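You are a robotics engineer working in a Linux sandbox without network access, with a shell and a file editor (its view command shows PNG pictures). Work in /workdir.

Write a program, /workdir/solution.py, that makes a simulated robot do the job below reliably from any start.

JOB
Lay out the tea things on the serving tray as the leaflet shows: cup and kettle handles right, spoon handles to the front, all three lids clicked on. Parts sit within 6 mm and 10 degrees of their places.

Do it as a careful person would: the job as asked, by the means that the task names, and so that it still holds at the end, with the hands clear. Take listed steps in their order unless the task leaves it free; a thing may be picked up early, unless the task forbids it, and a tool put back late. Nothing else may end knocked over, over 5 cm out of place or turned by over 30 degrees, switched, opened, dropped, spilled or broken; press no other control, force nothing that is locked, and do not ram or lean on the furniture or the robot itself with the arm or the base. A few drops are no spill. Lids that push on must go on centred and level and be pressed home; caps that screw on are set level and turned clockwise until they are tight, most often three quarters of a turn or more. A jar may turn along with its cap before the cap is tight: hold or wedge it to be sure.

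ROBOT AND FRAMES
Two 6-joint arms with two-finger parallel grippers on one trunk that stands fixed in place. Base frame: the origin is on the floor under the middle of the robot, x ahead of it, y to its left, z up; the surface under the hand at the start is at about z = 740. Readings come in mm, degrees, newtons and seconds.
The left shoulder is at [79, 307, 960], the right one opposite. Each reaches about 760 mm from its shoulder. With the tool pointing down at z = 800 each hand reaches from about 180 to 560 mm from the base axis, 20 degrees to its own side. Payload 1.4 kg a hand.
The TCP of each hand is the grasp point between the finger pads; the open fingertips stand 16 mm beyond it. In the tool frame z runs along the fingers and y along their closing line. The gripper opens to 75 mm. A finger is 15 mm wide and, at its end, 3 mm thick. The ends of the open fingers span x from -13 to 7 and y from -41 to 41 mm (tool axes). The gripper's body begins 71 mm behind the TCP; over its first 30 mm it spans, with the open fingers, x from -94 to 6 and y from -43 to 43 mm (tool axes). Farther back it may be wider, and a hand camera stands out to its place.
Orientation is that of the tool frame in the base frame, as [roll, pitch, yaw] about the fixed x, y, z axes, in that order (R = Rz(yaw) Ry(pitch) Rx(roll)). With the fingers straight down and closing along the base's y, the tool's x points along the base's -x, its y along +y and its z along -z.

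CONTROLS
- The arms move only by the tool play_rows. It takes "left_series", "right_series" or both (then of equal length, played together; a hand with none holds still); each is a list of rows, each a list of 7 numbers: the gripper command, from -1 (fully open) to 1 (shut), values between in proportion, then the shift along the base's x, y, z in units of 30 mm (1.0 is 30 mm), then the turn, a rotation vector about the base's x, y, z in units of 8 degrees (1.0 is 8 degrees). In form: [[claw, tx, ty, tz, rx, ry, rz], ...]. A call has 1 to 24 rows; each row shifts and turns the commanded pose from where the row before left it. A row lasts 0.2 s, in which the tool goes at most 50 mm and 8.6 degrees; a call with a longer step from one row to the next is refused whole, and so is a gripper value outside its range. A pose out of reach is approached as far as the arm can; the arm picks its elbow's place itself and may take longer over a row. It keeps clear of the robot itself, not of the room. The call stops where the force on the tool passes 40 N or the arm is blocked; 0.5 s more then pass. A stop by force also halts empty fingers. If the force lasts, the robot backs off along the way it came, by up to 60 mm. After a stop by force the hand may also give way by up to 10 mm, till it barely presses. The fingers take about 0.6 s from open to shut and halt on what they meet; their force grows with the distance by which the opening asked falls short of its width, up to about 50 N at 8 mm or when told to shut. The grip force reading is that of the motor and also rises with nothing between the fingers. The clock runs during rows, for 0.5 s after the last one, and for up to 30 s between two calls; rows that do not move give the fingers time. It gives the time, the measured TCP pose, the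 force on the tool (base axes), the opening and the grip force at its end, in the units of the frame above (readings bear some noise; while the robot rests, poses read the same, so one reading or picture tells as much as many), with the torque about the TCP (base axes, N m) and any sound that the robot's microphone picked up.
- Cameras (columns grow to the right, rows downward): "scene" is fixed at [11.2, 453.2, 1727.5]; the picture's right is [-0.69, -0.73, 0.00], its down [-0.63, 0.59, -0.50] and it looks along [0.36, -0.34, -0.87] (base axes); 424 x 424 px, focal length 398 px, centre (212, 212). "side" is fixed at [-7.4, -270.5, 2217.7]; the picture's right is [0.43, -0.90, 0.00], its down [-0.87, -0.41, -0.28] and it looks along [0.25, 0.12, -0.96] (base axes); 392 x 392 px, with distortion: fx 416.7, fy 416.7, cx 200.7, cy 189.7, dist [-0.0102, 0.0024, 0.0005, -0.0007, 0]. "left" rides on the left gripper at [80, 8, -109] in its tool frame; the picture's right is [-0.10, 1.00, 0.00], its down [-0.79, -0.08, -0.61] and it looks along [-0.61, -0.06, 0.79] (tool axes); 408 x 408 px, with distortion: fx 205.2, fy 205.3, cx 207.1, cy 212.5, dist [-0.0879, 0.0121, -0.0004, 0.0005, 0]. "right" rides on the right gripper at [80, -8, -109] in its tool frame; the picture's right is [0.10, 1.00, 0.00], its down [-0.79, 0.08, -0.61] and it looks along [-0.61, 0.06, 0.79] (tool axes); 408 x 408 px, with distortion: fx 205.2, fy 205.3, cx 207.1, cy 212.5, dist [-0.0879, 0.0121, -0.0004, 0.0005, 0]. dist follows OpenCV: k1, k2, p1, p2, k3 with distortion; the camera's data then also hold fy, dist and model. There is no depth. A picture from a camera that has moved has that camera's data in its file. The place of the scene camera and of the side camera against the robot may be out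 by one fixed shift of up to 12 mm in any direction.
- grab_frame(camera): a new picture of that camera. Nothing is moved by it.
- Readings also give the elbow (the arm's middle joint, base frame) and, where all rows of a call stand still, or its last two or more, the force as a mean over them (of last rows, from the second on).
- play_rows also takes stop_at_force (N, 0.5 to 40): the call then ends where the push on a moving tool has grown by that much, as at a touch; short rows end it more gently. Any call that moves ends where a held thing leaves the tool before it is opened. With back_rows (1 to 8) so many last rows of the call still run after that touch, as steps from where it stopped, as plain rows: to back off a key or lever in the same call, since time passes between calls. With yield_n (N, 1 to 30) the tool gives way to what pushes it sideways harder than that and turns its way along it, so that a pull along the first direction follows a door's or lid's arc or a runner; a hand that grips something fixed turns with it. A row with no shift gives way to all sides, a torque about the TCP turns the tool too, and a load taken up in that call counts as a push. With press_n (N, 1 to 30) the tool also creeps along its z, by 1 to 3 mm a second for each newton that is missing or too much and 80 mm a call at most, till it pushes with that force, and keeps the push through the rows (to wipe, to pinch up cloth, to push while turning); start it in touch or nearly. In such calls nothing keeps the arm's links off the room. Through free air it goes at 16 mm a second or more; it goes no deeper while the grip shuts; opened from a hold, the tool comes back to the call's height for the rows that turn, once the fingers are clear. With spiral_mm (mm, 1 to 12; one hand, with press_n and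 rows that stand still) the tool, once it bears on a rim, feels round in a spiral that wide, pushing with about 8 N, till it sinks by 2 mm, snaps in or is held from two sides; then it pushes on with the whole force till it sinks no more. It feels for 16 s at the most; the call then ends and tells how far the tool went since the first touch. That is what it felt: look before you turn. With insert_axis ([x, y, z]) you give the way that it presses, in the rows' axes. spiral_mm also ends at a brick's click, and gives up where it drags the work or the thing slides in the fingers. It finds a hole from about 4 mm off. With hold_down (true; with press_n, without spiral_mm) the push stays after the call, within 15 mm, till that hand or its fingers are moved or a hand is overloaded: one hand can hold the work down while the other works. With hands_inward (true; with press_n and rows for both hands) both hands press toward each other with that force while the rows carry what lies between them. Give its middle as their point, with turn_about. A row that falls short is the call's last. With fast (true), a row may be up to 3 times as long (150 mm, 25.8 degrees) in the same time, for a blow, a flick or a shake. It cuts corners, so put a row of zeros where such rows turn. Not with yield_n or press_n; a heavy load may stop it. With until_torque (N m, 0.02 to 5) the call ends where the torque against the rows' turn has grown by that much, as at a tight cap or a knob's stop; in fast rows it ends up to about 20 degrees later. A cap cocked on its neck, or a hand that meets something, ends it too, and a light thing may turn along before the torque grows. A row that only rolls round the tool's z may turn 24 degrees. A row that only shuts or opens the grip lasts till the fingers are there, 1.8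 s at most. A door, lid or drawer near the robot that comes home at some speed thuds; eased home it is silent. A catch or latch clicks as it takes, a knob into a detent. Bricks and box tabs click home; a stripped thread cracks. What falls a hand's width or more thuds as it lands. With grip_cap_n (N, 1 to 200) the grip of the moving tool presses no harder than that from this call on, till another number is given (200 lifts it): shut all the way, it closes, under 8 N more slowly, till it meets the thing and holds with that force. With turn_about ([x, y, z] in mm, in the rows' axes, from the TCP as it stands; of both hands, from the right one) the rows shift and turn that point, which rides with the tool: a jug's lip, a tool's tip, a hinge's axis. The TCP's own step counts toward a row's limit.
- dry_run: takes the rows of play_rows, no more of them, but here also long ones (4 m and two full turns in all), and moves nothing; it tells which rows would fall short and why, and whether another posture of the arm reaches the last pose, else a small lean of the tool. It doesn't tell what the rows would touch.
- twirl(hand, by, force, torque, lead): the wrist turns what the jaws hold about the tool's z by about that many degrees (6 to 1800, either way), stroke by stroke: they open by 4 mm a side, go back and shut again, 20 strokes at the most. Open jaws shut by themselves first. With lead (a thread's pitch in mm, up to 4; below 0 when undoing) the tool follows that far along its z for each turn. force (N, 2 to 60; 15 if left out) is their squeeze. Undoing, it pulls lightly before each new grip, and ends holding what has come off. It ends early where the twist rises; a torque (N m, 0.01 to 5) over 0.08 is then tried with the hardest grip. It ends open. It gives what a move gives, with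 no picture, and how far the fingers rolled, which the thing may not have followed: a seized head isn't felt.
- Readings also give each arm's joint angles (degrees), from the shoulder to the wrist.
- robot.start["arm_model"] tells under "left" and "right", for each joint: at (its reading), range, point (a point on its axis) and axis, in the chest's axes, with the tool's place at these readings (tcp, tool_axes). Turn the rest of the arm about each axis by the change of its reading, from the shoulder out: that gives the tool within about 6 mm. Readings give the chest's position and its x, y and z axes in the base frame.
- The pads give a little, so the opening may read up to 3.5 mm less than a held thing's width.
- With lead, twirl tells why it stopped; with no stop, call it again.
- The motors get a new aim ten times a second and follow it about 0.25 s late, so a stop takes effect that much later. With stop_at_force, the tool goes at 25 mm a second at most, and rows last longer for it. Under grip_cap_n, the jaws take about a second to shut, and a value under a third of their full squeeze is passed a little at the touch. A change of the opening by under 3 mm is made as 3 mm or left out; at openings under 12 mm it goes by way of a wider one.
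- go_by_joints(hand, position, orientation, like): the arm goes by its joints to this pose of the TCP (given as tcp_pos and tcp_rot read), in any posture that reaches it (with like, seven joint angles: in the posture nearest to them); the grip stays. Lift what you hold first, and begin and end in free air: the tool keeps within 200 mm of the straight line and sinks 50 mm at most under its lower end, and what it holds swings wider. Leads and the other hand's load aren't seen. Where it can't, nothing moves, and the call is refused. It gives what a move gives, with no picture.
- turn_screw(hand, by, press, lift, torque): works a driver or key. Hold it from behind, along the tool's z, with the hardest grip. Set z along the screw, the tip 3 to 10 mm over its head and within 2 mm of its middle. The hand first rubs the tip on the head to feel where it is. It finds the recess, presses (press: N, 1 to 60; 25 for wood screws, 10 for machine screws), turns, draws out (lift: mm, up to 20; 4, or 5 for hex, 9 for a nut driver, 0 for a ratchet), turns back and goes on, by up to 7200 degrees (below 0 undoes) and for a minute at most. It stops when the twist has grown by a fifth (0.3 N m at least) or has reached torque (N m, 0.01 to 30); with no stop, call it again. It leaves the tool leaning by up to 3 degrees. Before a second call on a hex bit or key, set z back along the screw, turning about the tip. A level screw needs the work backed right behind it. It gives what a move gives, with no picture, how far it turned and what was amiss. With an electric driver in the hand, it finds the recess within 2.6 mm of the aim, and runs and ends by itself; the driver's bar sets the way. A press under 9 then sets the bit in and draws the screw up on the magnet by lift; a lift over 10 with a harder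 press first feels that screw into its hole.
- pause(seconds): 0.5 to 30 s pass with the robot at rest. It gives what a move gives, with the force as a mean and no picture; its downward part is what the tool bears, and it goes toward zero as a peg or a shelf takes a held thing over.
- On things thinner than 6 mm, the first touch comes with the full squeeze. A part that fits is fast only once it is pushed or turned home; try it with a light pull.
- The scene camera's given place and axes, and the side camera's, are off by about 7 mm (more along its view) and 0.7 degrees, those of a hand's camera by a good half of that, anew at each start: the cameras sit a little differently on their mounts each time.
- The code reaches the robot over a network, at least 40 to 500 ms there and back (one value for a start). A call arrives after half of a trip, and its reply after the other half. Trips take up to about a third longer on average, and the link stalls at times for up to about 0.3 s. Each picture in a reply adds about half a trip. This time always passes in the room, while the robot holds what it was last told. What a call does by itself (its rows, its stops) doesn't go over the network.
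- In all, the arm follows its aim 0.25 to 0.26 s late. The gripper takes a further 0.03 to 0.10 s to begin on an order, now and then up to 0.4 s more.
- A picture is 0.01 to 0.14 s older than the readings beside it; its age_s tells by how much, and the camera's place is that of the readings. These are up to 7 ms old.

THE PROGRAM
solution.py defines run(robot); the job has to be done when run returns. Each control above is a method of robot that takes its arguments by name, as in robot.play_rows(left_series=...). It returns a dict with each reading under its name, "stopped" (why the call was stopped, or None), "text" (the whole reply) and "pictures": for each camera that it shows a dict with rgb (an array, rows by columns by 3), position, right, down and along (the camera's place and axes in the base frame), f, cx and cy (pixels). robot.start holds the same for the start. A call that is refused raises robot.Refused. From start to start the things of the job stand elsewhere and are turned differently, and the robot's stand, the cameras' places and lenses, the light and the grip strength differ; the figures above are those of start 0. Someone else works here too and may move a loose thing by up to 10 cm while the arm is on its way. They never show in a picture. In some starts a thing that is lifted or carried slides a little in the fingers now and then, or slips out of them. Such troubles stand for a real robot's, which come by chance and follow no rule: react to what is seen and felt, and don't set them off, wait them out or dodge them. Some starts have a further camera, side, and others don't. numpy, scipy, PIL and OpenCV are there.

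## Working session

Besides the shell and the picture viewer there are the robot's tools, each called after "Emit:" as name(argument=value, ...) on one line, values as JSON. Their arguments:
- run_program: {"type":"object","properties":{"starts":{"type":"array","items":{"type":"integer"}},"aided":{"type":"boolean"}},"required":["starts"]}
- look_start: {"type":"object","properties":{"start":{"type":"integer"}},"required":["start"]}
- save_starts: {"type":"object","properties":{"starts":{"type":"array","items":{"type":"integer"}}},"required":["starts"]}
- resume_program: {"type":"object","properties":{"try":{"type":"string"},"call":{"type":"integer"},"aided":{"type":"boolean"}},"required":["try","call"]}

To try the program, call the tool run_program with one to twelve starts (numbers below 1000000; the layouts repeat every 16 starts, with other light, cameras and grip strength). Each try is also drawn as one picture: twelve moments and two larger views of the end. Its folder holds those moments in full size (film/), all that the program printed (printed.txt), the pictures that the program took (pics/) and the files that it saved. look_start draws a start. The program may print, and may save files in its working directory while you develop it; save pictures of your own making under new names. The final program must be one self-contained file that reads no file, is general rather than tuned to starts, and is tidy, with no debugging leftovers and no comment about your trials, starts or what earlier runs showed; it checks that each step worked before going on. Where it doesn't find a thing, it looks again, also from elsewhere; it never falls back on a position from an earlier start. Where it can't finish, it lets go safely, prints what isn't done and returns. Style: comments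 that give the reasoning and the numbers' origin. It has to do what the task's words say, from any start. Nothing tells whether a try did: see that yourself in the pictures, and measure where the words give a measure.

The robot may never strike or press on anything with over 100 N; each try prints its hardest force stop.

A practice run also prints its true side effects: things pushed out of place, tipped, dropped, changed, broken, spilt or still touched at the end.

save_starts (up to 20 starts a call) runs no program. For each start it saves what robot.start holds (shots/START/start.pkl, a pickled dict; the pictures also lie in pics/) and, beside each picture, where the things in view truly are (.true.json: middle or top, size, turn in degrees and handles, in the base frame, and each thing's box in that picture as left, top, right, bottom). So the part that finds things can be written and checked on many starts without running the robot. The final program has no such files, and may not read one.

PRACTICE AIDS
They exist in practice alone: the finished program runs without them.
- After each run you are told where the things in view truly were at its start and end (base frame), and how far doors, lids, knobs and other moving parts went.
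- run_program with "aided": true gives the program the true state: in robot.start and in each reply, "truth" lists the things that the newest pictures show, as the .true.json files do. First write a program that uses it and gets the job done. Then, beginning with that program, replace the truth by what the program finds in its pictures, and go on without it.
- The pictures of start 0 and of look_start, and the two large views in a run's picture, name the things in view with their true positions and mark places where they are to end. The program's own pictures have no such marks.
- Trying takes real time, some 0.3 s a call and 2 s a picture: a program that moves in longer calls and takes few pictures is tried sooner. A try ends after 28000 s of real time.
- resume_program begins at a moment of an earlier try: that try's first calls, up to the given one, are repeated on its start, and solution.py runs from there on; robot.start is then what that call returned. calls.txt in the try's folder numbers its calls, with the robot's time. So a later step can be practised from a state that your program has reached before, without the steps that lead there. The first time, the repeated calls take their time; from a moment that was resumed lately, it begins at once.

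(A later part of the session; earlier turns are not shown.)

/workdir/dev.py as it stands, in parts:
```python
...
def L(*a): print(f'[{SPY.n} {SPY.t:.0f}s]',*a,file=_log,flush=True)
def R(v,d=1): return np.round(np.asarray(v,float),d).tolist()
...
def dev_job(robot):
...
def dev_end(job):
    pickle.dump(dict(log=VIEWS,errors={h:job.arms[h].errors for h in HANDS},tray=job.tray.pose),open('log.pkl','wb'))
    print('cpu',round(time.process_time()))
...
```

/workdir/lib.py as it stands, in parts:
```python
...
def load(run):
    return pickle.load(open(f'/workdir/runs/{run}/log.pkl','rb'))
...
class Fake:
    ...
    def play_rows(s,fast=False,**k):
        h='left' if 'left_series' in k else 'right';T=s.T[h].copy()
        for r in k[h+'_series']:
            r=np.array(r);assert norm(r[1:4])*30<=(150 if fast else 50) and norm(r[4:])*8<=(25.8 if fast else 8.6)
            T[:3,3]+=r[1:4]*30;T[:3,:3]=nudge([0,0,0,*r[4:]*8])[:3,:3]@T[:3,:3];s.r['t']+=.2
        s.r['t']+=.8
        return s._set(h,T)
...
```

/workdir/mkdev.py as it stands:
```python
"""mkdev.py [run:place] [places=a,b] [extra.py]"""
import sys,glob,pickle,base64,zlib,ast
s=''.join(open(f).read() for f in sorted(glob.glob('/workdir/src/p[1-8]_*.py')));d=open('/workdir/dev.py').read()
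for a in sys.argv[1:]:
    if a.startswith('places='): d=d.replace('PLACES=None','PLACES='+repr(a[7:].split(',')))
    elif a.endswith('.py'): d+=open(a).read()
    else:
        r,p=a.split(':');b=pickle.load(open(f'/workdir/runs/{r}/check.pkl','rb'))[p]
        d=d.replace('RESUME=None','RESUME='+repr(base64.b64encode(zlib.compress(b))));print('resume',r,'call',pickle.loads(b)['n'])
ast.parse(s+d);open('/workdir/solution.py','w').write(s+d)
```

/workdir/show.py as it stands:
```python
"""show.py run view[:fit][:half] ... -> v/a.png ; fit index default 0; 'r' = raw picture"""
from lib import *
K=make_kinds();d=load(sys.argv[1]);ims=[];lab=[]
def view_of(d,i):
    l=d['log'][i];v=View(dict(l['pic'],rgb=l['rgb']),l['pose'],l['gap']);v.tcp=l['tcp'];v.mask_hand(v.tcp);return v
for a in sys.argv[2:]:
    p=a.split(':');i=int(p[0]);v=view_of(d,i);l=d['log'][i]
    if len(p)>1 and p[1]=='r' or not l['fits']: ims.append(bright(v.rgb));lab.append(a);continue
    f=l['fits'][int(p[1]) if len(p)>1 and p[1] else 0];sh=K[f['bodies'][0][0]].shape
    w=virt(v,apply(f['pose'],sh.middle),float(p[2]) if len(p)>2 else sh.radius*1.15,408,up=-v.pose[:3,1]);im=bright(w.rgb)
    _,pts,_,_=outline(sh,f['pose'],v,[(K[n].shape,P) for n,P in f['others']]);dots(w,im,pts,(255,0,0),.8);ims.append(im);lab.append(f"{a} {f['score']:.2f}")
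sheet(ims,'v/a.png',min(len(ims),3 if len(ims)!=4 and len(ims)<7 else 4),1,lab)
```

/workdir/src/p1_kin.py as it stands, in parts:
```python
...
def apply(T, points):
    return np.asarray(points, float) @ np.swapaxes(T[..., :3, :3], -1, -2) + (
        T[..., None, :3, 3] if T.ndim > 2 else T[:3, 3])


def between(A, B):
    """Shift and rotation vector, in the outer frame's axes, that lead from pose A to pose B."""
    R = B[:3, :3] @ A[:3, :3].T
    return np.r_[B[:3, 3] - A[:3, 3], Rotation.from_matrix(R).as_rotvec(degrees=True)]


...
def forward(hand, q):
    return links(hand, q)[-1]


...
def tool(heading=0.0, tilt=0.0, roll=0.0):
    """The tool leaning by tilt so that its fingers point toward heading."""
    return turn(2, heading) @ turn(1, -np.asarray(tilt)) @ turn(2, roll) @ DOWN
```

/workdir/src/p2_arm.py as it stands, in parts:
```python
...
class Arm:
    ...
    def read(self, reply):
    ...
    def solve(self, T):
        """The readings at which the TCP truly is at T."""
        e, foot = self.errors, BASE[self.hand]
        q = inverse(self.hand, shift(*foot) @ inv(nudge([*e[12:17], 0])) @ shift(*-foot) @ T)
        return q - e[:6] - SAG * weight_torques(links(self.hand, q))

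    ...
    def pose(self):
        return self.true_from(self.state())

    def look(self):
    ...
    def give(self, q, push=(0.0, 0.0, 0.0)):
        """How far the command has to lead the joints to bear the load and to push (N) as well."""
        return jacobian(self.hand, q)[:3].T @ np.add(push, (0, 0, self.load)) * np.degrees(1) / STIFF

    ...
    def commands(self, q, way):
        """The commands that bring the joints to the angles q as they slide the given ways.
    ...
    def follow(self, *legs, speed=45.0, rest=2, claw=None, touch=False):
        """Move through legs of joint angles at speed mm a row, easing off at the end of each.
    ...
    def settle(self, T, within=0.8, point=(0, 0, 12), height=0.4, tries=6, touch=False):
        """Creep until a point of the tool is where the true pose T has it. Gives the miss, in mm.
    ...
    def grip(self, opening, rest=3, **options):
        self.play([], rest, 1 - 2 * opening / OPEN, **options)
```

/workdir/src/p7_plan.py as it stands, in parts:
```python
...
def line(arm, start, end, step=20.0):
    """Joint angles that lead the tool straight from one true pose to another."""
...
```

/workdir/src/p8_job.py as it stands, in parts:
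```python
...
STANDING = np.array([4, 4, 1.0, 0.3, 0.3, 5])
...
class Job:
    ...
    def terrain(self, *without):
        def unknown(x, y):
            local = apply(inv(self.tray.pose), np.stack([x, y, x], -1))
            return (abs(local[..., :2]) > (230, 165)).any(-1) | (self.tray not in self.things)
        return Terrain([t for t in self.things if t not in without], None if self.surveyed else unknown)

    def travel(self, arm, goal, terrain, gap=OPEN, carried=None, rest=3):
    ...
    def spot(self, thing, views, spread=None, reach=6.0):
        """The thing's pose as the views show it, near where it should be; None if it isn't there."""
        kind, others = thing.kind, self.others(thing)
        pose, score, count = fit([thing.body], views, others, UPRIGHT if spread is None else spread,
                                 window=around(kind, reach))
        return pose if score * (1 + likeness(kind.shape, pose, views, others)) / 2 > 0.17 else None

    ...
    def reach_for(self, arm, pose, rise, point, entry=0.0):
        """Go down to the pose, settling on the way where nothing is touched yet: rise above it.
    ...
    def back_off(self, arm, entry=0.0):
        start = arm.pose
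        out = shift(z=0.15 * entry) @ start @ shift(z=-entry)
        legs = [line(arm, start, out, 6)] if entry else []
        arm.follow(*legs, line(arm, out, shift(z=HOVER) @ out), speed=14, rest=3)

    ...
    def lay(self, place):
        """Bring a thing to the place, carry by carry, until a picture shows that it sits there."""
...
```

View /workdir/v/a.png

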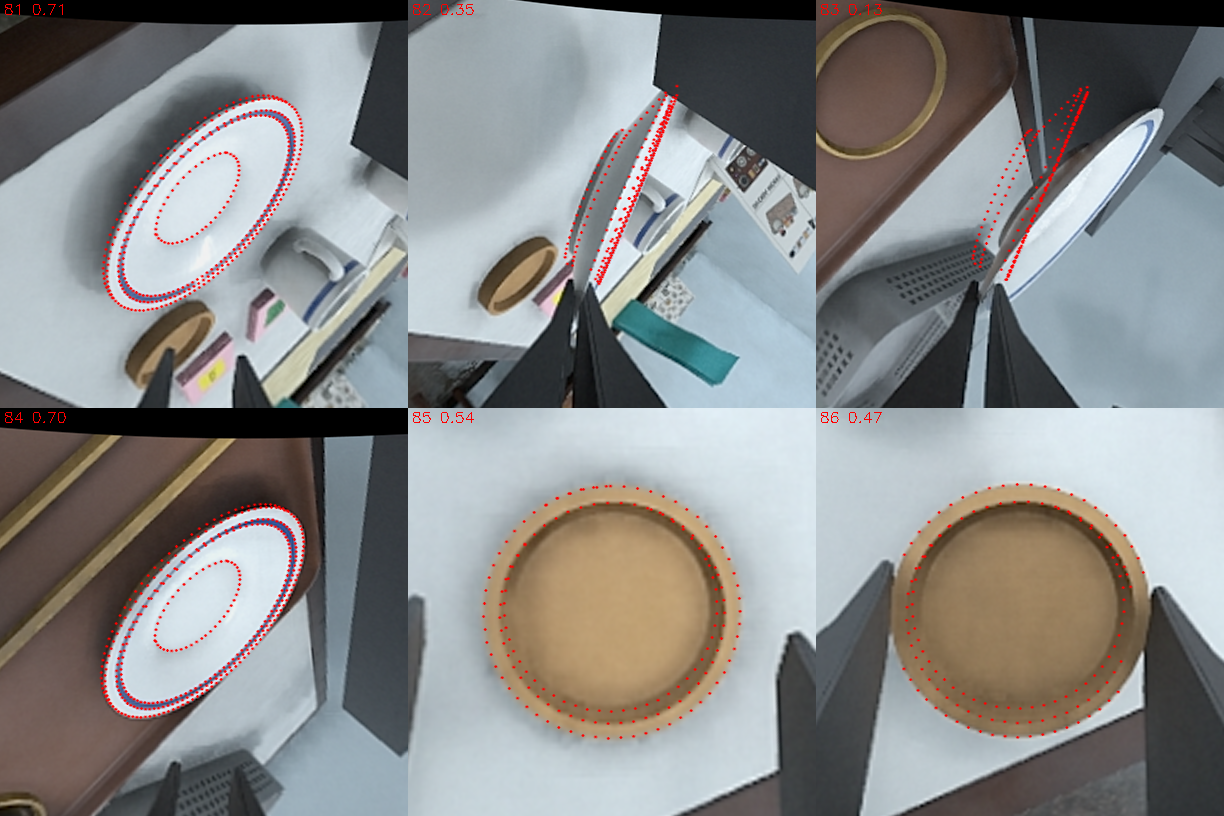

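View /workdir/runs/017_start14/film.png

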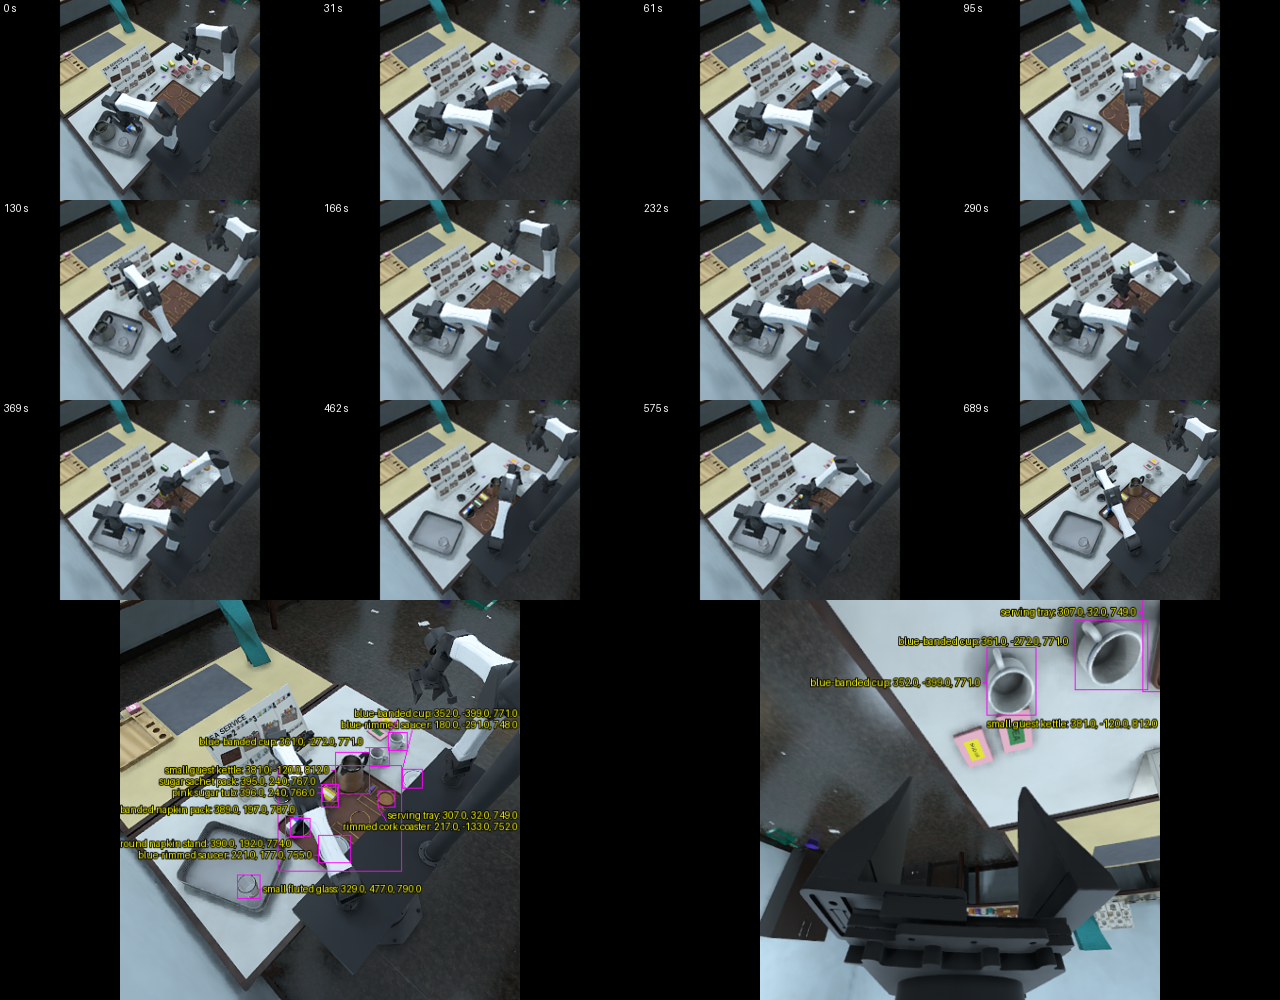

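```bash
cd /workdir && grep -l -i saucer ex*.py; ls runs; for f in ex6.py ex7.py ex8.py; do echo "== $f"; cut -c1-200 $f | head -70; done; python3 -c "
from lib import *
d=load('017_start14')
for i in (81,82,83,84): print(i,d['log'][i]['gap'])"
```

```text
002_start6
003_start0
004_start0
005_start12
005_start16
005_start5
005_start7
006_start12
006_start16
006_start5
006_start7
007_start1
007_start2
008_start1
009_start1
010_start0
010_start7
011_start1
011_start2
011_start3
011_start4
011_start5
011_start6
011_start8
012_start10
012_start11
012_start12
012_start13
012_start14
012_start15
012_start9
013_start3
014_start0
015_start14
016_start14
016_start3
017_start14
== ex6.py

import pickle,time
def pack_view(v,tag,**k): return dict(tag=tag,h=v.arm.hand,rgb=v.rgb.astype(np.uint8),pose=v.pose,state=v.state,gap=v.gap,pic=dict(f=v.focal[0],fy=v.focal[1],cx=v.centre[0]+.5,cy=v.centre[1]+.5,dist=v
def run(robot):
    job=Job(robot);job.calibrate();log=[]
    L,R=job.arms['left'],job.arms['right'];ter=job.terrain()
    job.park(L,ter)
    def go(arm,T,gap=75): arm.follow(arm.solve(T)[None],rest=5,claw=1-2*gap/75)
    def G(roll): return shift(420,60,885)@tool(45,85,roll)
    job.travel(R,G(0),ter)
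    for heading,tilt in ((-45,20),(-75,45)):
        T=tool(heading,tilt);s=T[:3,:3]@unit(np.array([-.2,0,.96]));T[:3,3]=apply(G(0),(-20,0,-50))-s*275-T[:3,:3]@mount_of('left')[:3,3]
        print(np.round(T[:3,3]),np.round(L.solve(T)));go(L,T)
        for roll,gap in ((0,75),(0,30),(45,75),(90,75),(-45,75),(-90,75),(-90,30),(0,60)):
            go(R,G(roll),gap);log.append(pack_view(L.look(),'hand',other=R.pose,ogap=R.gap))
    pickle.dump(dict(log=log,errors={h:job.arms[h].errors for h in HANDS},tray=job.tray.pose),open('log.pkl','wb'))
== ex7.py

def run(robot):
    arm=Arm(robot,'right');arm.sync()
    A=forward('right',arm.aim)
    def probe(name,T,n=22,d=5):
        via=shift(z=120)@T
        rows=[[-1,*(between(A,via)/(30,30,30,8,8,8)).tolist()],[-1,0,0,-4,0,0,0]]+[[-1,-d/30,0,0,0,0,0]]*n
        r=robot.dry_run(right_series=rows);txt=r['text']
        import re
        print(name,'cam',np.round(apply(T,(87,0,-122))).tolist(),txt[:150].replace('\n',' '))
    for z in (700,720,740,760,780,800,830):
        probe(f'down z{z}',shift(310,-60,z)@tool(0,0))
    for t in (38,50,60):
        for h in (70,90):
            T=shift(310,-15,765)@tool(h,t,-90)
            if apply(T,(87,0,-122))[0]>310: T=shift(310,-15,765)@tool(h,t,90)
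            probe(f'side t{t} h{h}',T)
== ex8.py

import pickle
def run(robot):
    arms={h:Arm(robot,h) for h in HANDS};log=[]
    for a in arms.values(): a.sync()
    a=arms['left'];a.follow([a.solve(shift(300,440,1010)@tool(30,18))],speed=60)
    a=arms['right'];rng=np.random.default_rng(1)
    def play(tag,aims,rest):
        q0,a0=a.q,a.aim;a.play(aims,rest);log.append((tag,a0,q0,a.aim.copy(),a.q.copy(),inverse('right',a.reading),a.force))
    a.follow([a.solve(shift(380,-20,860)@tool(20,20))],speed=50)
    S=np.array([.5,1,1,1,1,1])*.12
    for sg in [1]*22+[-1]*36+[1]*28: play('ramp',[a.aim+sg*S],1)
    for k in range(4): play('rest',[],4)
    for k in range(10):
        c=a.aim+rng.normal(size=6)*.4
        amp=np.linspace(1.6,.6,11);seq=[c+STICK*m*(-1)**i for i,m in enumerate(amp) for _ in (0,1)]
        play('dither',seq+[c],1)
    for k in range(24):
        T=shift(*rng.uniform((280,-300,900),(480,100,950)))@tool(rng.uniform(-20,50),rng.uniform(0,45))
        if leeway(a.solve(T))<5 or leeway(a.solve(shift(z=-45)@T))<5: continue
        play('far',np.linspace(a.aim,a.solve(T),9)[1:],2)
        for d,n in ((-25,3),(-35,3),(-41,2),(-45,2),(-43,1),(-40,1)):
            play(f'down{d}',np.linspace(a.aim,a.solve(shift(z=d)@T),n+1)[1:],1)
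    pickle.dump(log,open('log.pkl','wb'))
81 21.2
82 2.9
83 6.1
84 15.1
```

```bash
cd /workdir && cat > e1.py <<'E'

def run(robot):
    job=dev_job(robot)
    try:
        arm=job.arms['right'];thing=min([t for t in job.things if t.kind.name=='saucer'],key=lambda t:t.pose[1,3])
        def G(z): 
            T=tool(-45,0);T[:3,3]=thing.pose[:3,3]+(0,0,z+16)-T[:3,:3]@(-3,0,0);return T
        job.travel(arm,G(50),job.terrain(),36)
        thing.pose=job.spot(thing,[arm.look()],STANDING)
        job.reach_for(arm,G(4),5,(0,0,16));arm.look()
        for trial,(z,o) in enumerate(((4,56),(3,75))):
            arm.settle(G(z),1.0,height=1.0,tries=3,touch=True);L('tip z',R(apply(arm.pose,(-3,0,16))),R(arm.force))
            for w in (42,46,50,53,o): arm.grip(w)
            arm.look()
            job.back_off(arm);L('gap',arm.gap,arm.reply['text'][:600]);arm.look()
            arm.follow(line(arm,arm.pose,G(8),6),speed=7);arm.grip(36);job.back_off(arm)
            thing.pose=job.spot(thing,[arm.look()],STANDING)
            job.reach_for(arm,G(3),6,(0,0,16))
        job.back_off(arm)
    except Exception: L(traceback.format_exc());print('crash')
    finally: dev_end(job)
E
python3 mkdev.py 017_start14:stand e1.py
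```

```text
resume 017_start14 call 87
```

Emit:
resume_program(try="017_start14", call=87, aided=true)

```text
start 14: the program ran to its end; ended at 250 s after 52 calls; force stops 0; side effects: none; picture: runs/018_start14/film.png
truly, at the start (base frame, mm): serving tray middle [307.0, 32.0, 749.0], turned -88.0 degrees; small guest kettle middle [507.0, 495.0, 810.0], turned -66.0 degrees; small fluted glass middle [329.0, 477.0, 790.0], turned -66.0 degrees; banded napkin pack middle [388.0, 383.0, 777.0], turned 24.0 degrees; rimmed cork coaster middle [337.0, -512.0, 746.0], turned 180.0 degrees; round napkin stand middle [616.0, -438.0, 768.0], turned 153.0 degrees; blue-rimmed saucer middle [202.0, -310.0, 748.0], turned -89.0 degrees; blue-banded cup middle [361.0, -272.0, 771.0], turned -149.0 degrees; black-handled spoon middle [508.0, 4.0, 745.0], turned 8.0 degrees; blue-rimmed saucer middle [214.0, -465.0, 748.0], turned -93.0 degrees; blue-banded cup middle [352.0, -399.0, 771.0], turned -176.0 degrees; black-handled spoon middle [561.0, 11.0, 745.0], turned -2.0 degrees; pink tea tub middle [492.0, -242.0, 760.0], turned -88.0 degrees; tea bag pack middle [618.0, -227.0, 757.0], turned 92.0 degrees; pink sugar tub middle [479.0, -321.0, 760.0], turned -97.0 degrees; sugar sachet pack middle [606.0, -317.0, 757.0], turned -110.0 degrees
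truly, at the end (base frame, mm): serving tray middle [307.0, 32.0, 749.0], turned -88.0 degrees; small guest kettle middle [507.0, 495.0, 810.0], turned -66.0 degrees; small fluted glass middle [329.0, 477.0, 790.0], turned -66.0 degrees; banded napkin pack middle [388.0, 383.0, 777.0], turned 24.0 degrees; rimmed cork coaster middle [337.0, -512.0, 746.0], turned 180.0 degrees; round napkin stand middle [616.0, -438.0, 768.0], turned 153.0 degrees; blue-rimmed saucer middle [202.0, -310.0, 748.0], turned -89.0 degrees; blue-banded cup middle [361.0, -272.0, 771.0], turned -149.0 degrees; black-handled spoon middle [508.0, 4.0, 745.0], turned 8.0 degrees; blue-rimmed saucer middle [213.0, -465.0, 748.0], turned -92.0 degrees; blue-banded cup middle [352.0, -399.0, 771.0], turned -176.0 degrees; black-handled spoon middle [561.0, 11.0, 745.0], turned -2.0 degrees; pink tea tub middle [492.0, -242.0, 760.0], turned -88.0 degrees; tea bag pack middle [618.0, -227.0, 757.0], turned 92.0 degrees; pink sugar tub middle [479.0, -321.0, 760.0], turned -97.0 degrees; sugar sachet pack middle [606.0, -317.0, 757.0], turned -110.0 degrees
cpu 3
```

```bash
cd /workdir && cut -c1-400 runs/018_start14/log.txt | head -60; python3 show.py 018_start14 0 1:r 2:r 3:r 5:r 6:r
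```

```text
[89 178s]    fit v[0] saucer d=[-0.3, 0.1, 0.7, -0.1, -0.0, -0.0] s=0.69 n=187
[92 183s]    settle [-1.2, 0.7, -0.6] -> [0.2, 0.4, 0.8, -0.0, -0.1, -0.4] in 1
[93 185s]    reached, left [-0.2, 1.0, -1.3, 0.0, -0.0, -0.4] F [-0.0, 0.0, 2.0]
[97 188s]    settle [-0.2, 1.0, -1.3] -> [-0.9, -0.1, -1.4, 0.0, -0.2, -0.4] in 3
[97 188s] tip z [202.8, -466.3, 746.7] [-0.9, 0.6, 0.7]
[98 190s]    grip 42 gap 42.1 F 0 moved [0.1, 0.4, -0.2]
[99 191s]    grip 46 gap 45.7 F 0 moved [0.1, -0.3, 0.1]
[100 193s]    grip 50 gap 49.3 F 0 moved [1.0, -0.9, 1.6]
[101 194s]    grip 53 gap 52.9 F 0 moved [-0.2, -0.0, 0.7]
[102 196s]    grip 56 gap 55.4 F 0 moved [-0.1, -0.0, 0.3]
[104 198s] gap 55.8 t: 198.5
left_tcp_pos: [315.0, 446.6, 1016.6]
left_tcp_rot: [-179.4, 20.2, -150.0]
left_contact_force: [-1.5, -1.6, -1.4]
left_mean force: [-1.06, -0.62, -0.48]
left_torque: [-0.01, 0.04, -0.04]
left_finger_gap: 74.9
left_grip_force: 0.0
left_joint angles: [-30.2, -3.8, 0.0, 99.9, 63.7, 89.3, -0.2]
left_elbow: [62.1, 301.0, 1223.0]
right_tcp_pos: [206.2, -476.6, 810.5]
right_tcp_rot: [-178.3, 2.7, 135.5]
right_contact_force: [-0.6, -0.3, -2.0]
right_mean force: [-0.2, -0.47, -2.62]
right_torque: [-0.02, -0.03, 0.04]
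right_finger_gap: 55.8
right_grip_force: 0.0
right_joint angles: [-48.5, 11.3,
[107 204s]    grip 36 gap 35.6 F 0 moved [-0.0, 0.1, -0.6]
[109 206s]    fit v[4] saucer d=[0.2, 1.4, 0.5, -0.0, -0.0, -0.0] s=0.69 n=189
[113 212s]    settle [-0.1, 1.1, -0.4] -> [-0.0, -0.2, 0.0, -0.1, 0.2, 0.3] in 2
[114 214s]    reached, left [0.1, 0.3, -1.7, -0.0, 0.2, -0.1] F [0.0, -0.0, 2.0]
[117 217s]    settle [0.1, 0.3, -1.7] -> [0.5, 0.4, -1.7, -0.0, 0.1, -1.8] in 3
[117 217s] tip z [201.8, -465.3, 746.4] [0.2, 0.7, 3.0]
[118 218s]    grip 42 gap 41.8 F 0 moved [-0.5, -0.5, -0.1]
[119 220s]    grip 46 gap 45.0 F 0 moved [-0.4, -0.6, 0.1]
[120 221s]    grip 50 gap 49.7 F 0 moved [2.3, -1.9, 2.0]
[121 223s]    grip 53 gap 52.2 F 0 moved [0.3, 0.4, 0.3]
[122 224s]    grip 75 gap 74.5 F 0 moved [-0.7, -0.4, 3.4]
[124 227s] gap 74.9 t: 227.1
left_tcp_pos: [315.9, 447.1, 1016.7]
left_tcp_rot: [-179.4, 20.3, -149.9]
left_contact_force: [-1.0, -0.4, 0.1]
left_mean force: [-0.87, -0.48, 0.13]
left_torque: [-0.01, 0.05, -0.06]
left_finger_gap: 74.9
left_grip_force: 0.0
left_joint angles: [-30.3, -3.7, 0.0, 99.7, 63.6, 89.3, -0.1]
left_elbow: [63.0, 301.0, 1223.1]
right_tcp_pos: [205.5, -478.7, 815.7]
right_tcp_rot: [-178.2, 3.7, 137.7]
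right_contact_force: [-0.2, -0.1, -3.3]
right_mean force: [0.33, -0.09, -2.36]
right_torque: [0.01, -0.04, -0.06]
right_finger_gap: 74.9
right_grip_force: 0.0
right_joint angles: [-48.7, 9.7, 0.
[127 232s]    grip 36 gap 36.0 F 0 moved [0.3, 0.3, -1.4]
[129 235s]    fit v[7] saucer d=[-1.4, -0.7, 0.1, -0.0, 0.0, -0.2] s=0.65 n=184
[137 245s]    settle [2.4, -3.3, -0.8] -> [1.0, 0.1, -0.4, 0.2, 0.0, -0.5] in 6
```

View /workdir/v/a.png

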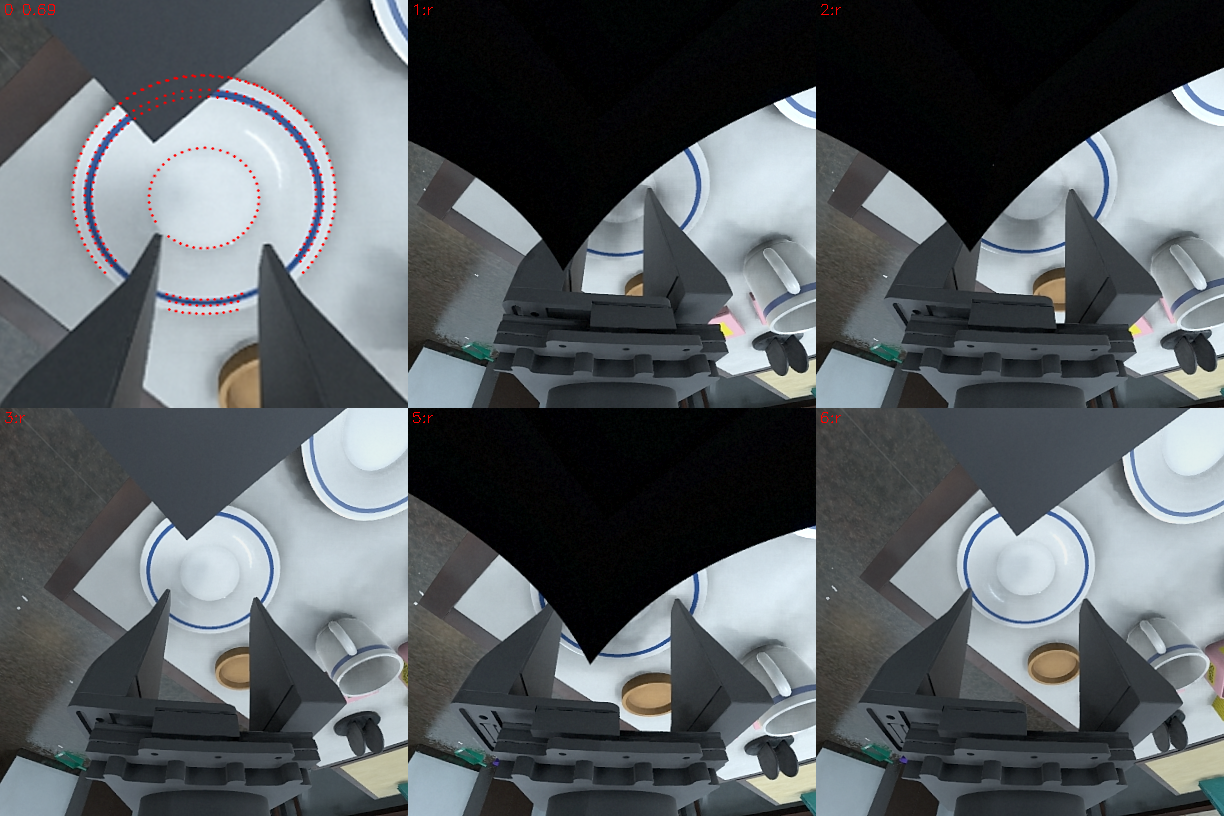

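```bash
cd /workdir && cat > e2.py <<'E'

def press(arm,pose,forces):
    q=arm.solve(pose)
    for f in forces:
        aim=arm.commands(q,arm.way)[0]-arm.give(q)+arm.give(q,(0,0,-f))
        steps=np.linspace(arm.aim,aim,4)[1:];poses=forward(arm.hand,np.vstack([arm.aim,steps]))
        rows=[[arm.claw,*(between(a,b)/(30,30,30,8,8,8)).tolist()] for a,b in zip(poses,poses[1:])]+[[arm.claw,0,0,0,0,0,0]]*2
        r=arm.robot.play_rows(**{arm.hand+'_series':rows});arm.read(r);arm.aim=aim
        L('   press',f,R(between(pose,arm.pose)),'F',R(arm.force),[l for l in r['text'].split('\n') if not l.startswith(('left','right','chest','t:','truth'))],[k for k in r if not k.startswith(('left','right','chest'))])
class Dev2(Dev):
    def let_go(s,move,kind,aim):
        arm=move.arm;arm.look();L('   lid z',R((arm.pose@move.held)[:3,3]-aim[:3,3]))
        if s.mode=='hold':
            press(arm,arm.pose,(3,6,10,15,20,25,10,0));arm.look();L('   lid z',R((arm.pose@move.held)[:3,3]-aim[:3,3]))
            Job.let_go(s,move,kind,aim)
        else:
            Job.let_go(s,move,kind,aim);arm.look();arm.grip(0)
            T=aim@move.shut;T[:3,3]+=apply(aim,(0,0,kind.shape.high[2]+1))-apply(T,(-3,0,16))
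            s.reach_for(arm,T,6,(0,0,16));L('   tip',R(apply(arm.pose,(-3,0,16))))
            press(arm,arm.pose,(3,6,10,15,20,25,10,0));L('   tip',R(apply(arm.pose,(-3,0,16))));arm.grip(30);s.back_off(arm)
Dev=Dev2
def run(robot):
    job=dev_job(robot)
    try:
        for place,job.mode in (('sugar lid','hold'),('tea lid','tips'),('kettle lid','hold')): job.lay(place)
    except Exception: L(traceback.format_exc());print('crash')
    finally: dev_end(job)
E
python3 mkdev.py "017_start14:right saucer" e2.py
```

```text
resume 017_start14 call 246
```

Emit:
resume_program(try="017_start14", call=246, aided=true)

```text
start 14: the program ran to its end; ended at 636 s after 113 calls; force stops 0; side effects: none; picture: runs/019_start14/film.png
truly, at the start (base frame, mm): serving tray middle [307.0, 32.0, 749.0], turned -88.0 degrees; small guest kettle middle [507.0, 495.0, 810.0], turned -66.0 degrees; small fluted glass middle [329.0, 477.0, 790.0], turned -66.0 degrees; banded napkin pack middle [388.0, 383.0, 777.0], turned 24.0 degrees; rimmed cork coaster middle [337.0, -512.0, 746.0], turned 180.0 degrees; round napkin stand middle [616.0, -438.0, 768.0], turned 153.0 degrees; blue-rimmed saucer middle [202.0, -310.0, 748.0], turned -89.0 degrees; blue-banded cup middle [361.0, -272.0, 771.0], turned -149.0 degrees; black-handled spoon middle [508.0, 4.0, 745.0], turned 8.0 degrees; blue-rimmed saucer middle [214.0, -465.0, 748.0], turned -93.0 degrees; blue-banded cup middle [352.0, -399.0, 771.0], turned -176.0 degrees; black-handled spoon middle [561.0, 11.0, 745.0], turned -2.0 degrees; pink tea tub middle [492.0, -242.0, 760.0], turned -88.0 degrees; tea bag pack middle [618.0, -227.0, 757.0], turned 92.0 degrees; pink sugar tub middle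 [479.0, -321.0, 760.0], turned -97.0 degrees; sugar sachet pack middle [606.0, -317.0, 757.0], turned -110.0 degrees
truly, at the end (base frame, mm): serving tray middle [308.0, 32.0, 749.0], turned -88.0 degrees; small guest kettle middle [382.0, -118.0, 812.0], turned -88.0 degrees; small fluted glass middle [329.0, 477.0, 790.0], turned -66.0 degrees; banded napkin pack middle [390.0, 195.0, 787.0], turned -87.0 degrees; rimmed cork coaster middle [337.0, -512.0, 746.0], turned 180.0 degrees; round napkin stand middle [390.0, 194.0, 774.0], turned -87.0 degrees; blue-rimmed saucer middle [202.0, -310.0, 748.0], turned -89.0 degrees; blue-banded cup middle [361.0, -272.0, 771.0], turned -149.0 degrees; black-handled spoon middle [508.0, 4.0, 745.0], turned 8.0 degrees; blue-rimmed saucer middle [214.0, -465.0, 748.0], turned -93.0 degrees; blue-banded cup middle [352.0, -399.0, 771.0], turned -176.0 degrees; black-handled spoon middle [561.0, 11.0, 745.0], turned -2.0 degrees; pink tea tub middle [395.0, 102.0, 766.0], turned -88.0 degrees; tea bag pack middle [395.0, 99.0, 767.0], turned 91.0 degrees; pink sugar tub middle [395.0, 21.0, 766.0], turned -88.0 degrees; sugar sachet pack middle [395.0, 23.0, 767.0], turned -87.0 degrees
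cpu 5
```

```bash
cd /workdir && cut -c1-260 runs/019_start14/log.txt | sed "s/\['t', 'stopped', 'text', 'pictures'\]//" | head -100; cat runs/019_start14/printed.txt | tail -5
```

```text
[246 0s] SUGAR LID cpu 2
[246 0s]   take sugar lid at [463.0, -497.0, 740.0] right tilt 0 at [470, -497, 758] open 75 skew False
[249 464s]    fit v[0] sugar lid d=[0.8, -0.9, 0.4, -0.0, 0.0, 0.1] s=0.52 n=125
[252 469s]    settle [-1.2, 0.3, -2.7] -> [-0.2, -0.2, -0.0, 0.0, 0.1, -0.2] in 1
[253 470s]    reached, left [-0.4, 0.2, -1.7, -0.1, 0.1, 0.1] F [-2.0, 0.0, 2.0]
[256 474s]    settle [-0.4, 0.2, -1.7] -> [-2.9, 0.6, -1.5, 0.1, 0.6, -0.1] in 3
[257 476s]    grip 0 gap 58.3 F 36 moved [-1.6, 0.1, -0.7]
[259 479s]    fit v[1] sugar lid d=[1.6, 0.9, 1.8, 0.2, -0.6, 0.1] s=0.57 n=103
[259 479s]   put [384.0, 24.0, 779.0] tilt -1 at [393, 23, 797]
[262 486s]    fit v[2] sugar lid d=[-0.1, 0.1, -1.5, 0.1, -5.4, -0.4] s=0.64 n=107
[262 486s]    fit v[2] tray d=[-0.2, 1.4, -1.0, -0.0, 0.0, 0.0] s=0.31 n=403
[264 490s]    settle [-0.4, -0.7, -1.0] -> [-0.4, -0.7, -1.0, 0.2, -0.1, 0.1] in 0
[265 492s]    reached, left [-0.6, -1.5, -9.9, -0.3, 0.4, -0.1] F [8.0, 6.0, 3.0]
[267 494s]    settle [-0.6, -1.5, -9.2] -> [-0.5, -1.0, -8.4, -0.5, 0.6, -0.6] in 2
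[268 494s]    lid z [0.0, 0.9, 10.9]
[269 496s]    press 3 [-0.9, -0.9, 1.0, 0.0, 0.1, 0.1] F [0.7, 0.8, 1.5] [] ['stopped', 'text', 't', 'truth', 'pictures']
[270 498s]    press 6 [-0.5, -0.4, 0.1, -0.0, 0.0, 0.1] F [1.4, 2.0, 2.4] [] ['stopped', 'text', 't', 'truth', 'pictures']
[271 500s]    press 10 [0.2, -1.2, -0.6, -0.1, -0.1, 0.0] F [4.5, 4.7, 7.3] [] ['stopped', 'text', 't', 'truth', 'pictures']
[272 501s]    !! play_rows stopped=None {'heard': 'snap'}
[272 501s]    press 15 [0.6, -4.1, -7.8, -1.3, -0.3, 0.1] F [-2.6, -1.4, 7.3] ['heard: snap'] ['stopped', 'text', 't', 'heard', 'truth', 'pictures']
[273 503s]    press 20 [-0.2, -3.2, -11.4, -1.1, 0.2, 0.0] F [2.0, 1.2, 19.2] [] ['stopped', 'text', 't', 'truth', 'pictures']
[274 505s]    press 25 [-0.7, -2.8, -12.3, -1.2, 0.6, -0.0] F [0.5, -0.2, 21.9] [] ['stopped', 'text', 't', 'truth', 'pictures']
[275 506s]    press 10 [-0.3, -3.8, -8.4, -1.1, 0.8, -0.1] F [-4.7, -3.9, 7.8] [] ['stopped', 'text', 't', 'truth', 'pictures']
[276 508s]    press 0 [0.5, -2.8, -6.4, -0.8, 0.7, -0.2] F [5.7, 4.4, 2.9] [] ['stopped', 'text', 't', 'truth', 'pictures']
[277 508s]    lid z [0.4, -2.1, 4.7]
[278 510s]    grip 68 gap 68.0 F 0 moved [-1.6, -0.1, -0.4]
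[280 513s]    fit v[5] sugar lid d=[-0.8, -0.0, 1.3, -1.0, -0.2, 0.1] s=0.80 n=72
[280 513s]    fit v[5] tray d=[2.2, 4.1, -0.8, -0.1, 0.1, -0.0] s=0.31 n=571
[280 513s]    stands [-3.3, 2.5, 1.1, -1.1, -0.2, 0.2]
[280 513s]  = sugar lid 
[280 513s] TEA LID cpu 3
[280 513s]   take tea lid at [456.0, -409.0, 741.0] right tilt 28 at [425, -406, 759] open 75 skew False
[282 517s]    fit v[6] tea lid d=[0.7, 1.2, -0.0, 0.0, 0.0, 0.6] s=0.61 n=69
[286 523s]    settle [-0.9, 1.1, -1.7] -> [0.1, 0.4, 1.2, -0.1, -0.1, 0.4] in 2
[287 524s]    reached, left [1.2, 0.2, -0.1, -0.1, -0.2, 0.1] F [-0.0, -0.0, 3.0]
[287 524s]    settle [1.2, 0.2, -0.1] -> [1.2, 0.2, -0.1, -0.1, -0.2, 0.1] in 0
[288 527s]    grip 0 gap 58.0 F 33 moved [0.1, 0.5, -0.0]
[290 529s]    fit v[7] tea lid d=[0.2, 0.9, 0.9, 0.1, 0.4, 0.1] s=0.69 n=97
[290 529s]   put [381.0, 99.0, 779.0] tilt 28 at [348, 98, 797]
[293 536s]    fit v[8] tea lid d=[-0.6, 0.0, 0.3, 0.2, -0.6, -0.2] s=0.60 n=96
[293 536s]    fit v[8] tray d=[-0.0, 0.4, 0.2, 0.2, 0.0, -0.3] s=0.38 n=541
[298 543s]    settle [1.5, -1.0, -1.6] -> [0.2, -0.4, 0.8, 0.1, 0.7, 0.2] in 3
[299 544s]    reached, left [-0.4, -1.0, -6.8, 0.0, 0.6, -0.1] F [-2.0, -1.0, 3.0]
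[301 546s]    settle [-0.4, -1.0, -6.1] -> [-1.2, -1.8, -2.2, -0.3, 0.8, 0.0] in 2
[302 546s]    lid z [1.9, 1.9, 2.1]
[303 548s]    !! play_rows stopped=None {'heard': 'snap'}
[303 548s]    grip 68 gap 68.0 F 0 moved [-1.0, -2.3, -2.2]
[306 554s]    grip 0 gap 0.0 F 0 moved [0.0, 0.2, 2.6]
[313 563s]    settle [0.2, -3.9, -3.4] -> [0.3, -0.3, 1.3, 0.6, 0.4, -0.1] in 5
[314 564s]    reached, left [0.5, -0.7, -4.3, 0.5, 0.2, -0.2] F [0.0, -0.0, 3.0]
[314 564s]    tip [380.3, 100.5, 795.6]
[315 566s]    press 3 [0.3, -0.2, -1.2, 0.2, -0.0, 0.0] F [0.9, 1.8, 8.7] [] ['stopped', 'text', 't', 'truth', 'pictures']
[316 568s]    press 6 [-0.1, 0.0, -2.0, 0.2, 0.1, 0.0] F [-0.1, 0.7, 9.9] [] ['stopped', 'text', 't', 'truth', 'pictures']
[317 569s]    press 10 [-1.5, 0.3, -3.1, 0.2, 0.3, 0.1] F [-0.4, -0.7, 13.4] [] ['stopped', 'text', 't', 'truth', 'pictures']
[318 571s]    press 15 [-2.2, 0.3, -4.8, 0.2, 0.5, 0.2] F [-2.2, -3.0, 17.7] [] ['stopped', 'text', 't', 'truth', 'pictures']
[319 573s]    press 20 [-3.7, -0.9, -7.6, -0.0, 0.9, 0.2] F [-0.8, -0.4, 23.8] [] ['stopped', 'text', 't', 'truth', 'pictures']
[320 574s]    press 25 [-6.0, -1.6, -13.0, -0.4, 1.3, 0.4] F [-1.0, -1.3, 26.9] [] ['stopped', 'text', 't', 'truth', 'pictures']
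[321 576s]    press 10 [-1.1, 1.1, -3.6, 0.3, 0.3, 0.1] F [-1.8, -1.9, 15.9] [] ['stopped', 'text', 't', 'truth', 'pictures']
[322 578s]    press 0 [3.8, 1.0, 3.1, 0.5, -0.5, -0.3] F [0.1, 0.0, -1.7] [] ['stopped', 'text', 't', 'truth', 'pictures']
[322 578s]    tip [384.2, 101.5, 798.8]
[323 579s]    grip 30 gap 29.9 F 0 moved [0.8, 0.0, 0.5]
[325 582s]    fit v[11] tea lid d=[2.5, -3.5, 0.8, -0.8, -0.2, 0.5] s=0.71 n=75
[325 582s]    fit v[11] tray d=[0.9, 1.0, 1.1, 0.2, 0.1, -0.3] s=0.34 n=652
[325 582s]    stands [1.9, -2.6, -0.1, -0.8, -0.2, 0.5]
[325 582s]  = tea lid 
[325 582s] KETTLE LID cpu 4
[325 582s]   take kettle lid at [529.0, 140.0, 741.0] left tilt 28 at [526, 145, 774] open 51 skew False
[328 590s]    fit v[12] kettle lid d=[-1.2, -2.6, -0.7, 0.1, 0.0, -0.7] s=0.59 n=147
[334 598s]    settle [-0.8, 1.6, -3.2] -> [-0.3, -0.4, -0.6, -0.3, -0.0, -0.9] in 4
[335 599s]    reached, left [0.2, 0.7, -1.1, 0.0, 0.0, 0.3] F [1.0, -1.0, 3.0]
[335 599s]    settle [0.2, 0.7, -1.1] -> [0.2, 0.7, -1.1, 0.0, 0.0, 0.3] in 0
[336 602s]    grip 0 gap 22.3 F 33 moved [-0.0, -0.4, -0.9]
[338 604s]    fit v[13] kettle lid d=[-1.1, 0.3, 0.3, 0.0, 0.5, 0.0] s=0.66 n=111
[338 604s]   put [371.0, -99.0, 871.0] tilt 28 at [368, -96, 905]
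[340 609s]    fit v[14] kettle lid d=[-1.2, 0.1, 1.0, 0.0, 0.0, -0.0] s=0.66 n=102
[340 609s]    fit v[14] tray d=[-0.9, 2.3, -0.8, -0.2, -0.1, 0.2] s=0.39 n=247
[343 614s]    settle [0.9, 0.4, -1.3] -> [0.7, 0.2, -1.0, 0.3, 0.1, 0.2] in 1
[344 615s]    reached, left [0.1, 1.0, -7.8, 0.5, 0.2, 0.3] F [1.0, -1.0, 6.0]
[346 617s]    settle [0.1, 1.0, -7.1] -> [-0.5, 0.9, -7.3, 0.5, 0.3, 0.3] in 2
[347 617s]    lid z [1.4, -2.2, 6.4]
[348 619s]    press 3 [-0.3, -1.0, -0.4, 0.1, -0.1, -0.0] F [0.3, -0.8, 5.8] [] ['stopped', 'text', 't', 'truth', 'pictures']
[349 621s]    press 6 [0.6, -0.5, -1.6, -0.0, -0.2, -0.0] F [0.2, -0.3, 9.7] [] ['stopped', 'text', 't', 'truth', 'pictures']
[350 623s]    press 10 [0.7, 1.4, -4.8, 0.2, 0.2, 0.1] F [-1.3, 2.2, 11.7] [] ['stopped', 'text', 't', 'truth', 'pictures']
[351 624s]    press 15 [0.3, 1.6, -5.9, 0.2, 0.2, 0.1] F [-1.0, 1.1, 18.7] [] ['stopped', 'text', 't', 'truth', 'pictures']
[352 626s]    press 20 [-0.1, 1.5, -7.5, 0.3, 0.3, 0.1] F [-3.6, 3.8, 21.8] [] ['stopped', 'text', 't', 'truth', 'pictures']
[353 628s]    press 25 [-1.5, 3.5, -14.6, 1.1, 1.0, 0.1] F [-2.6, 2.0, 25.5] [] ['stopped', 'text', 't', 'truth', 'pictures']
[354 630s]    press 10 [0.8, 1.0, -5.1, 0.0, -0.1, 0.1] F [-3.2, 2.7, 12.4] [] ['stopped', 'text', 't', 'truth', 'pictures']
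[355 631s]    press 0 [4.1, -4.0, 5.2, -1.1, -0.9, -0.0] F [-0.0, -0.4, -2.3] [] ['stopped', 'text', 't', 'truth', 'pictures']
[356 631s]    lid z [6.1, -6.8, 11.7]
[357 633s]    grip 32 gap 32.4 F 0 moved [-0.1, -0.7, 1.3]
[359 636s]    fit v[17] kettle lid d=[3.6, -4.4, 0.8, 0.6, -0.3, 0.4] s=0.34 n=146
[359 636s]    fit v[17] tray d=[-0.9, 2.9, -0.3, -0.1, -0.0, 0.2] s=0.40 n=187
[359 636s]    stands [3.5, -4.9, 0.3, 0.5, -0.4, 0.4]
[359 636s]  = kettle lid 
cpu 5
```

```bash
cd /workdir && python3 show.py 019_start14 2 3:r 5 8 9:r 11 12 14 15:r 16:r 17 17:r
```

```text
(no output)
```

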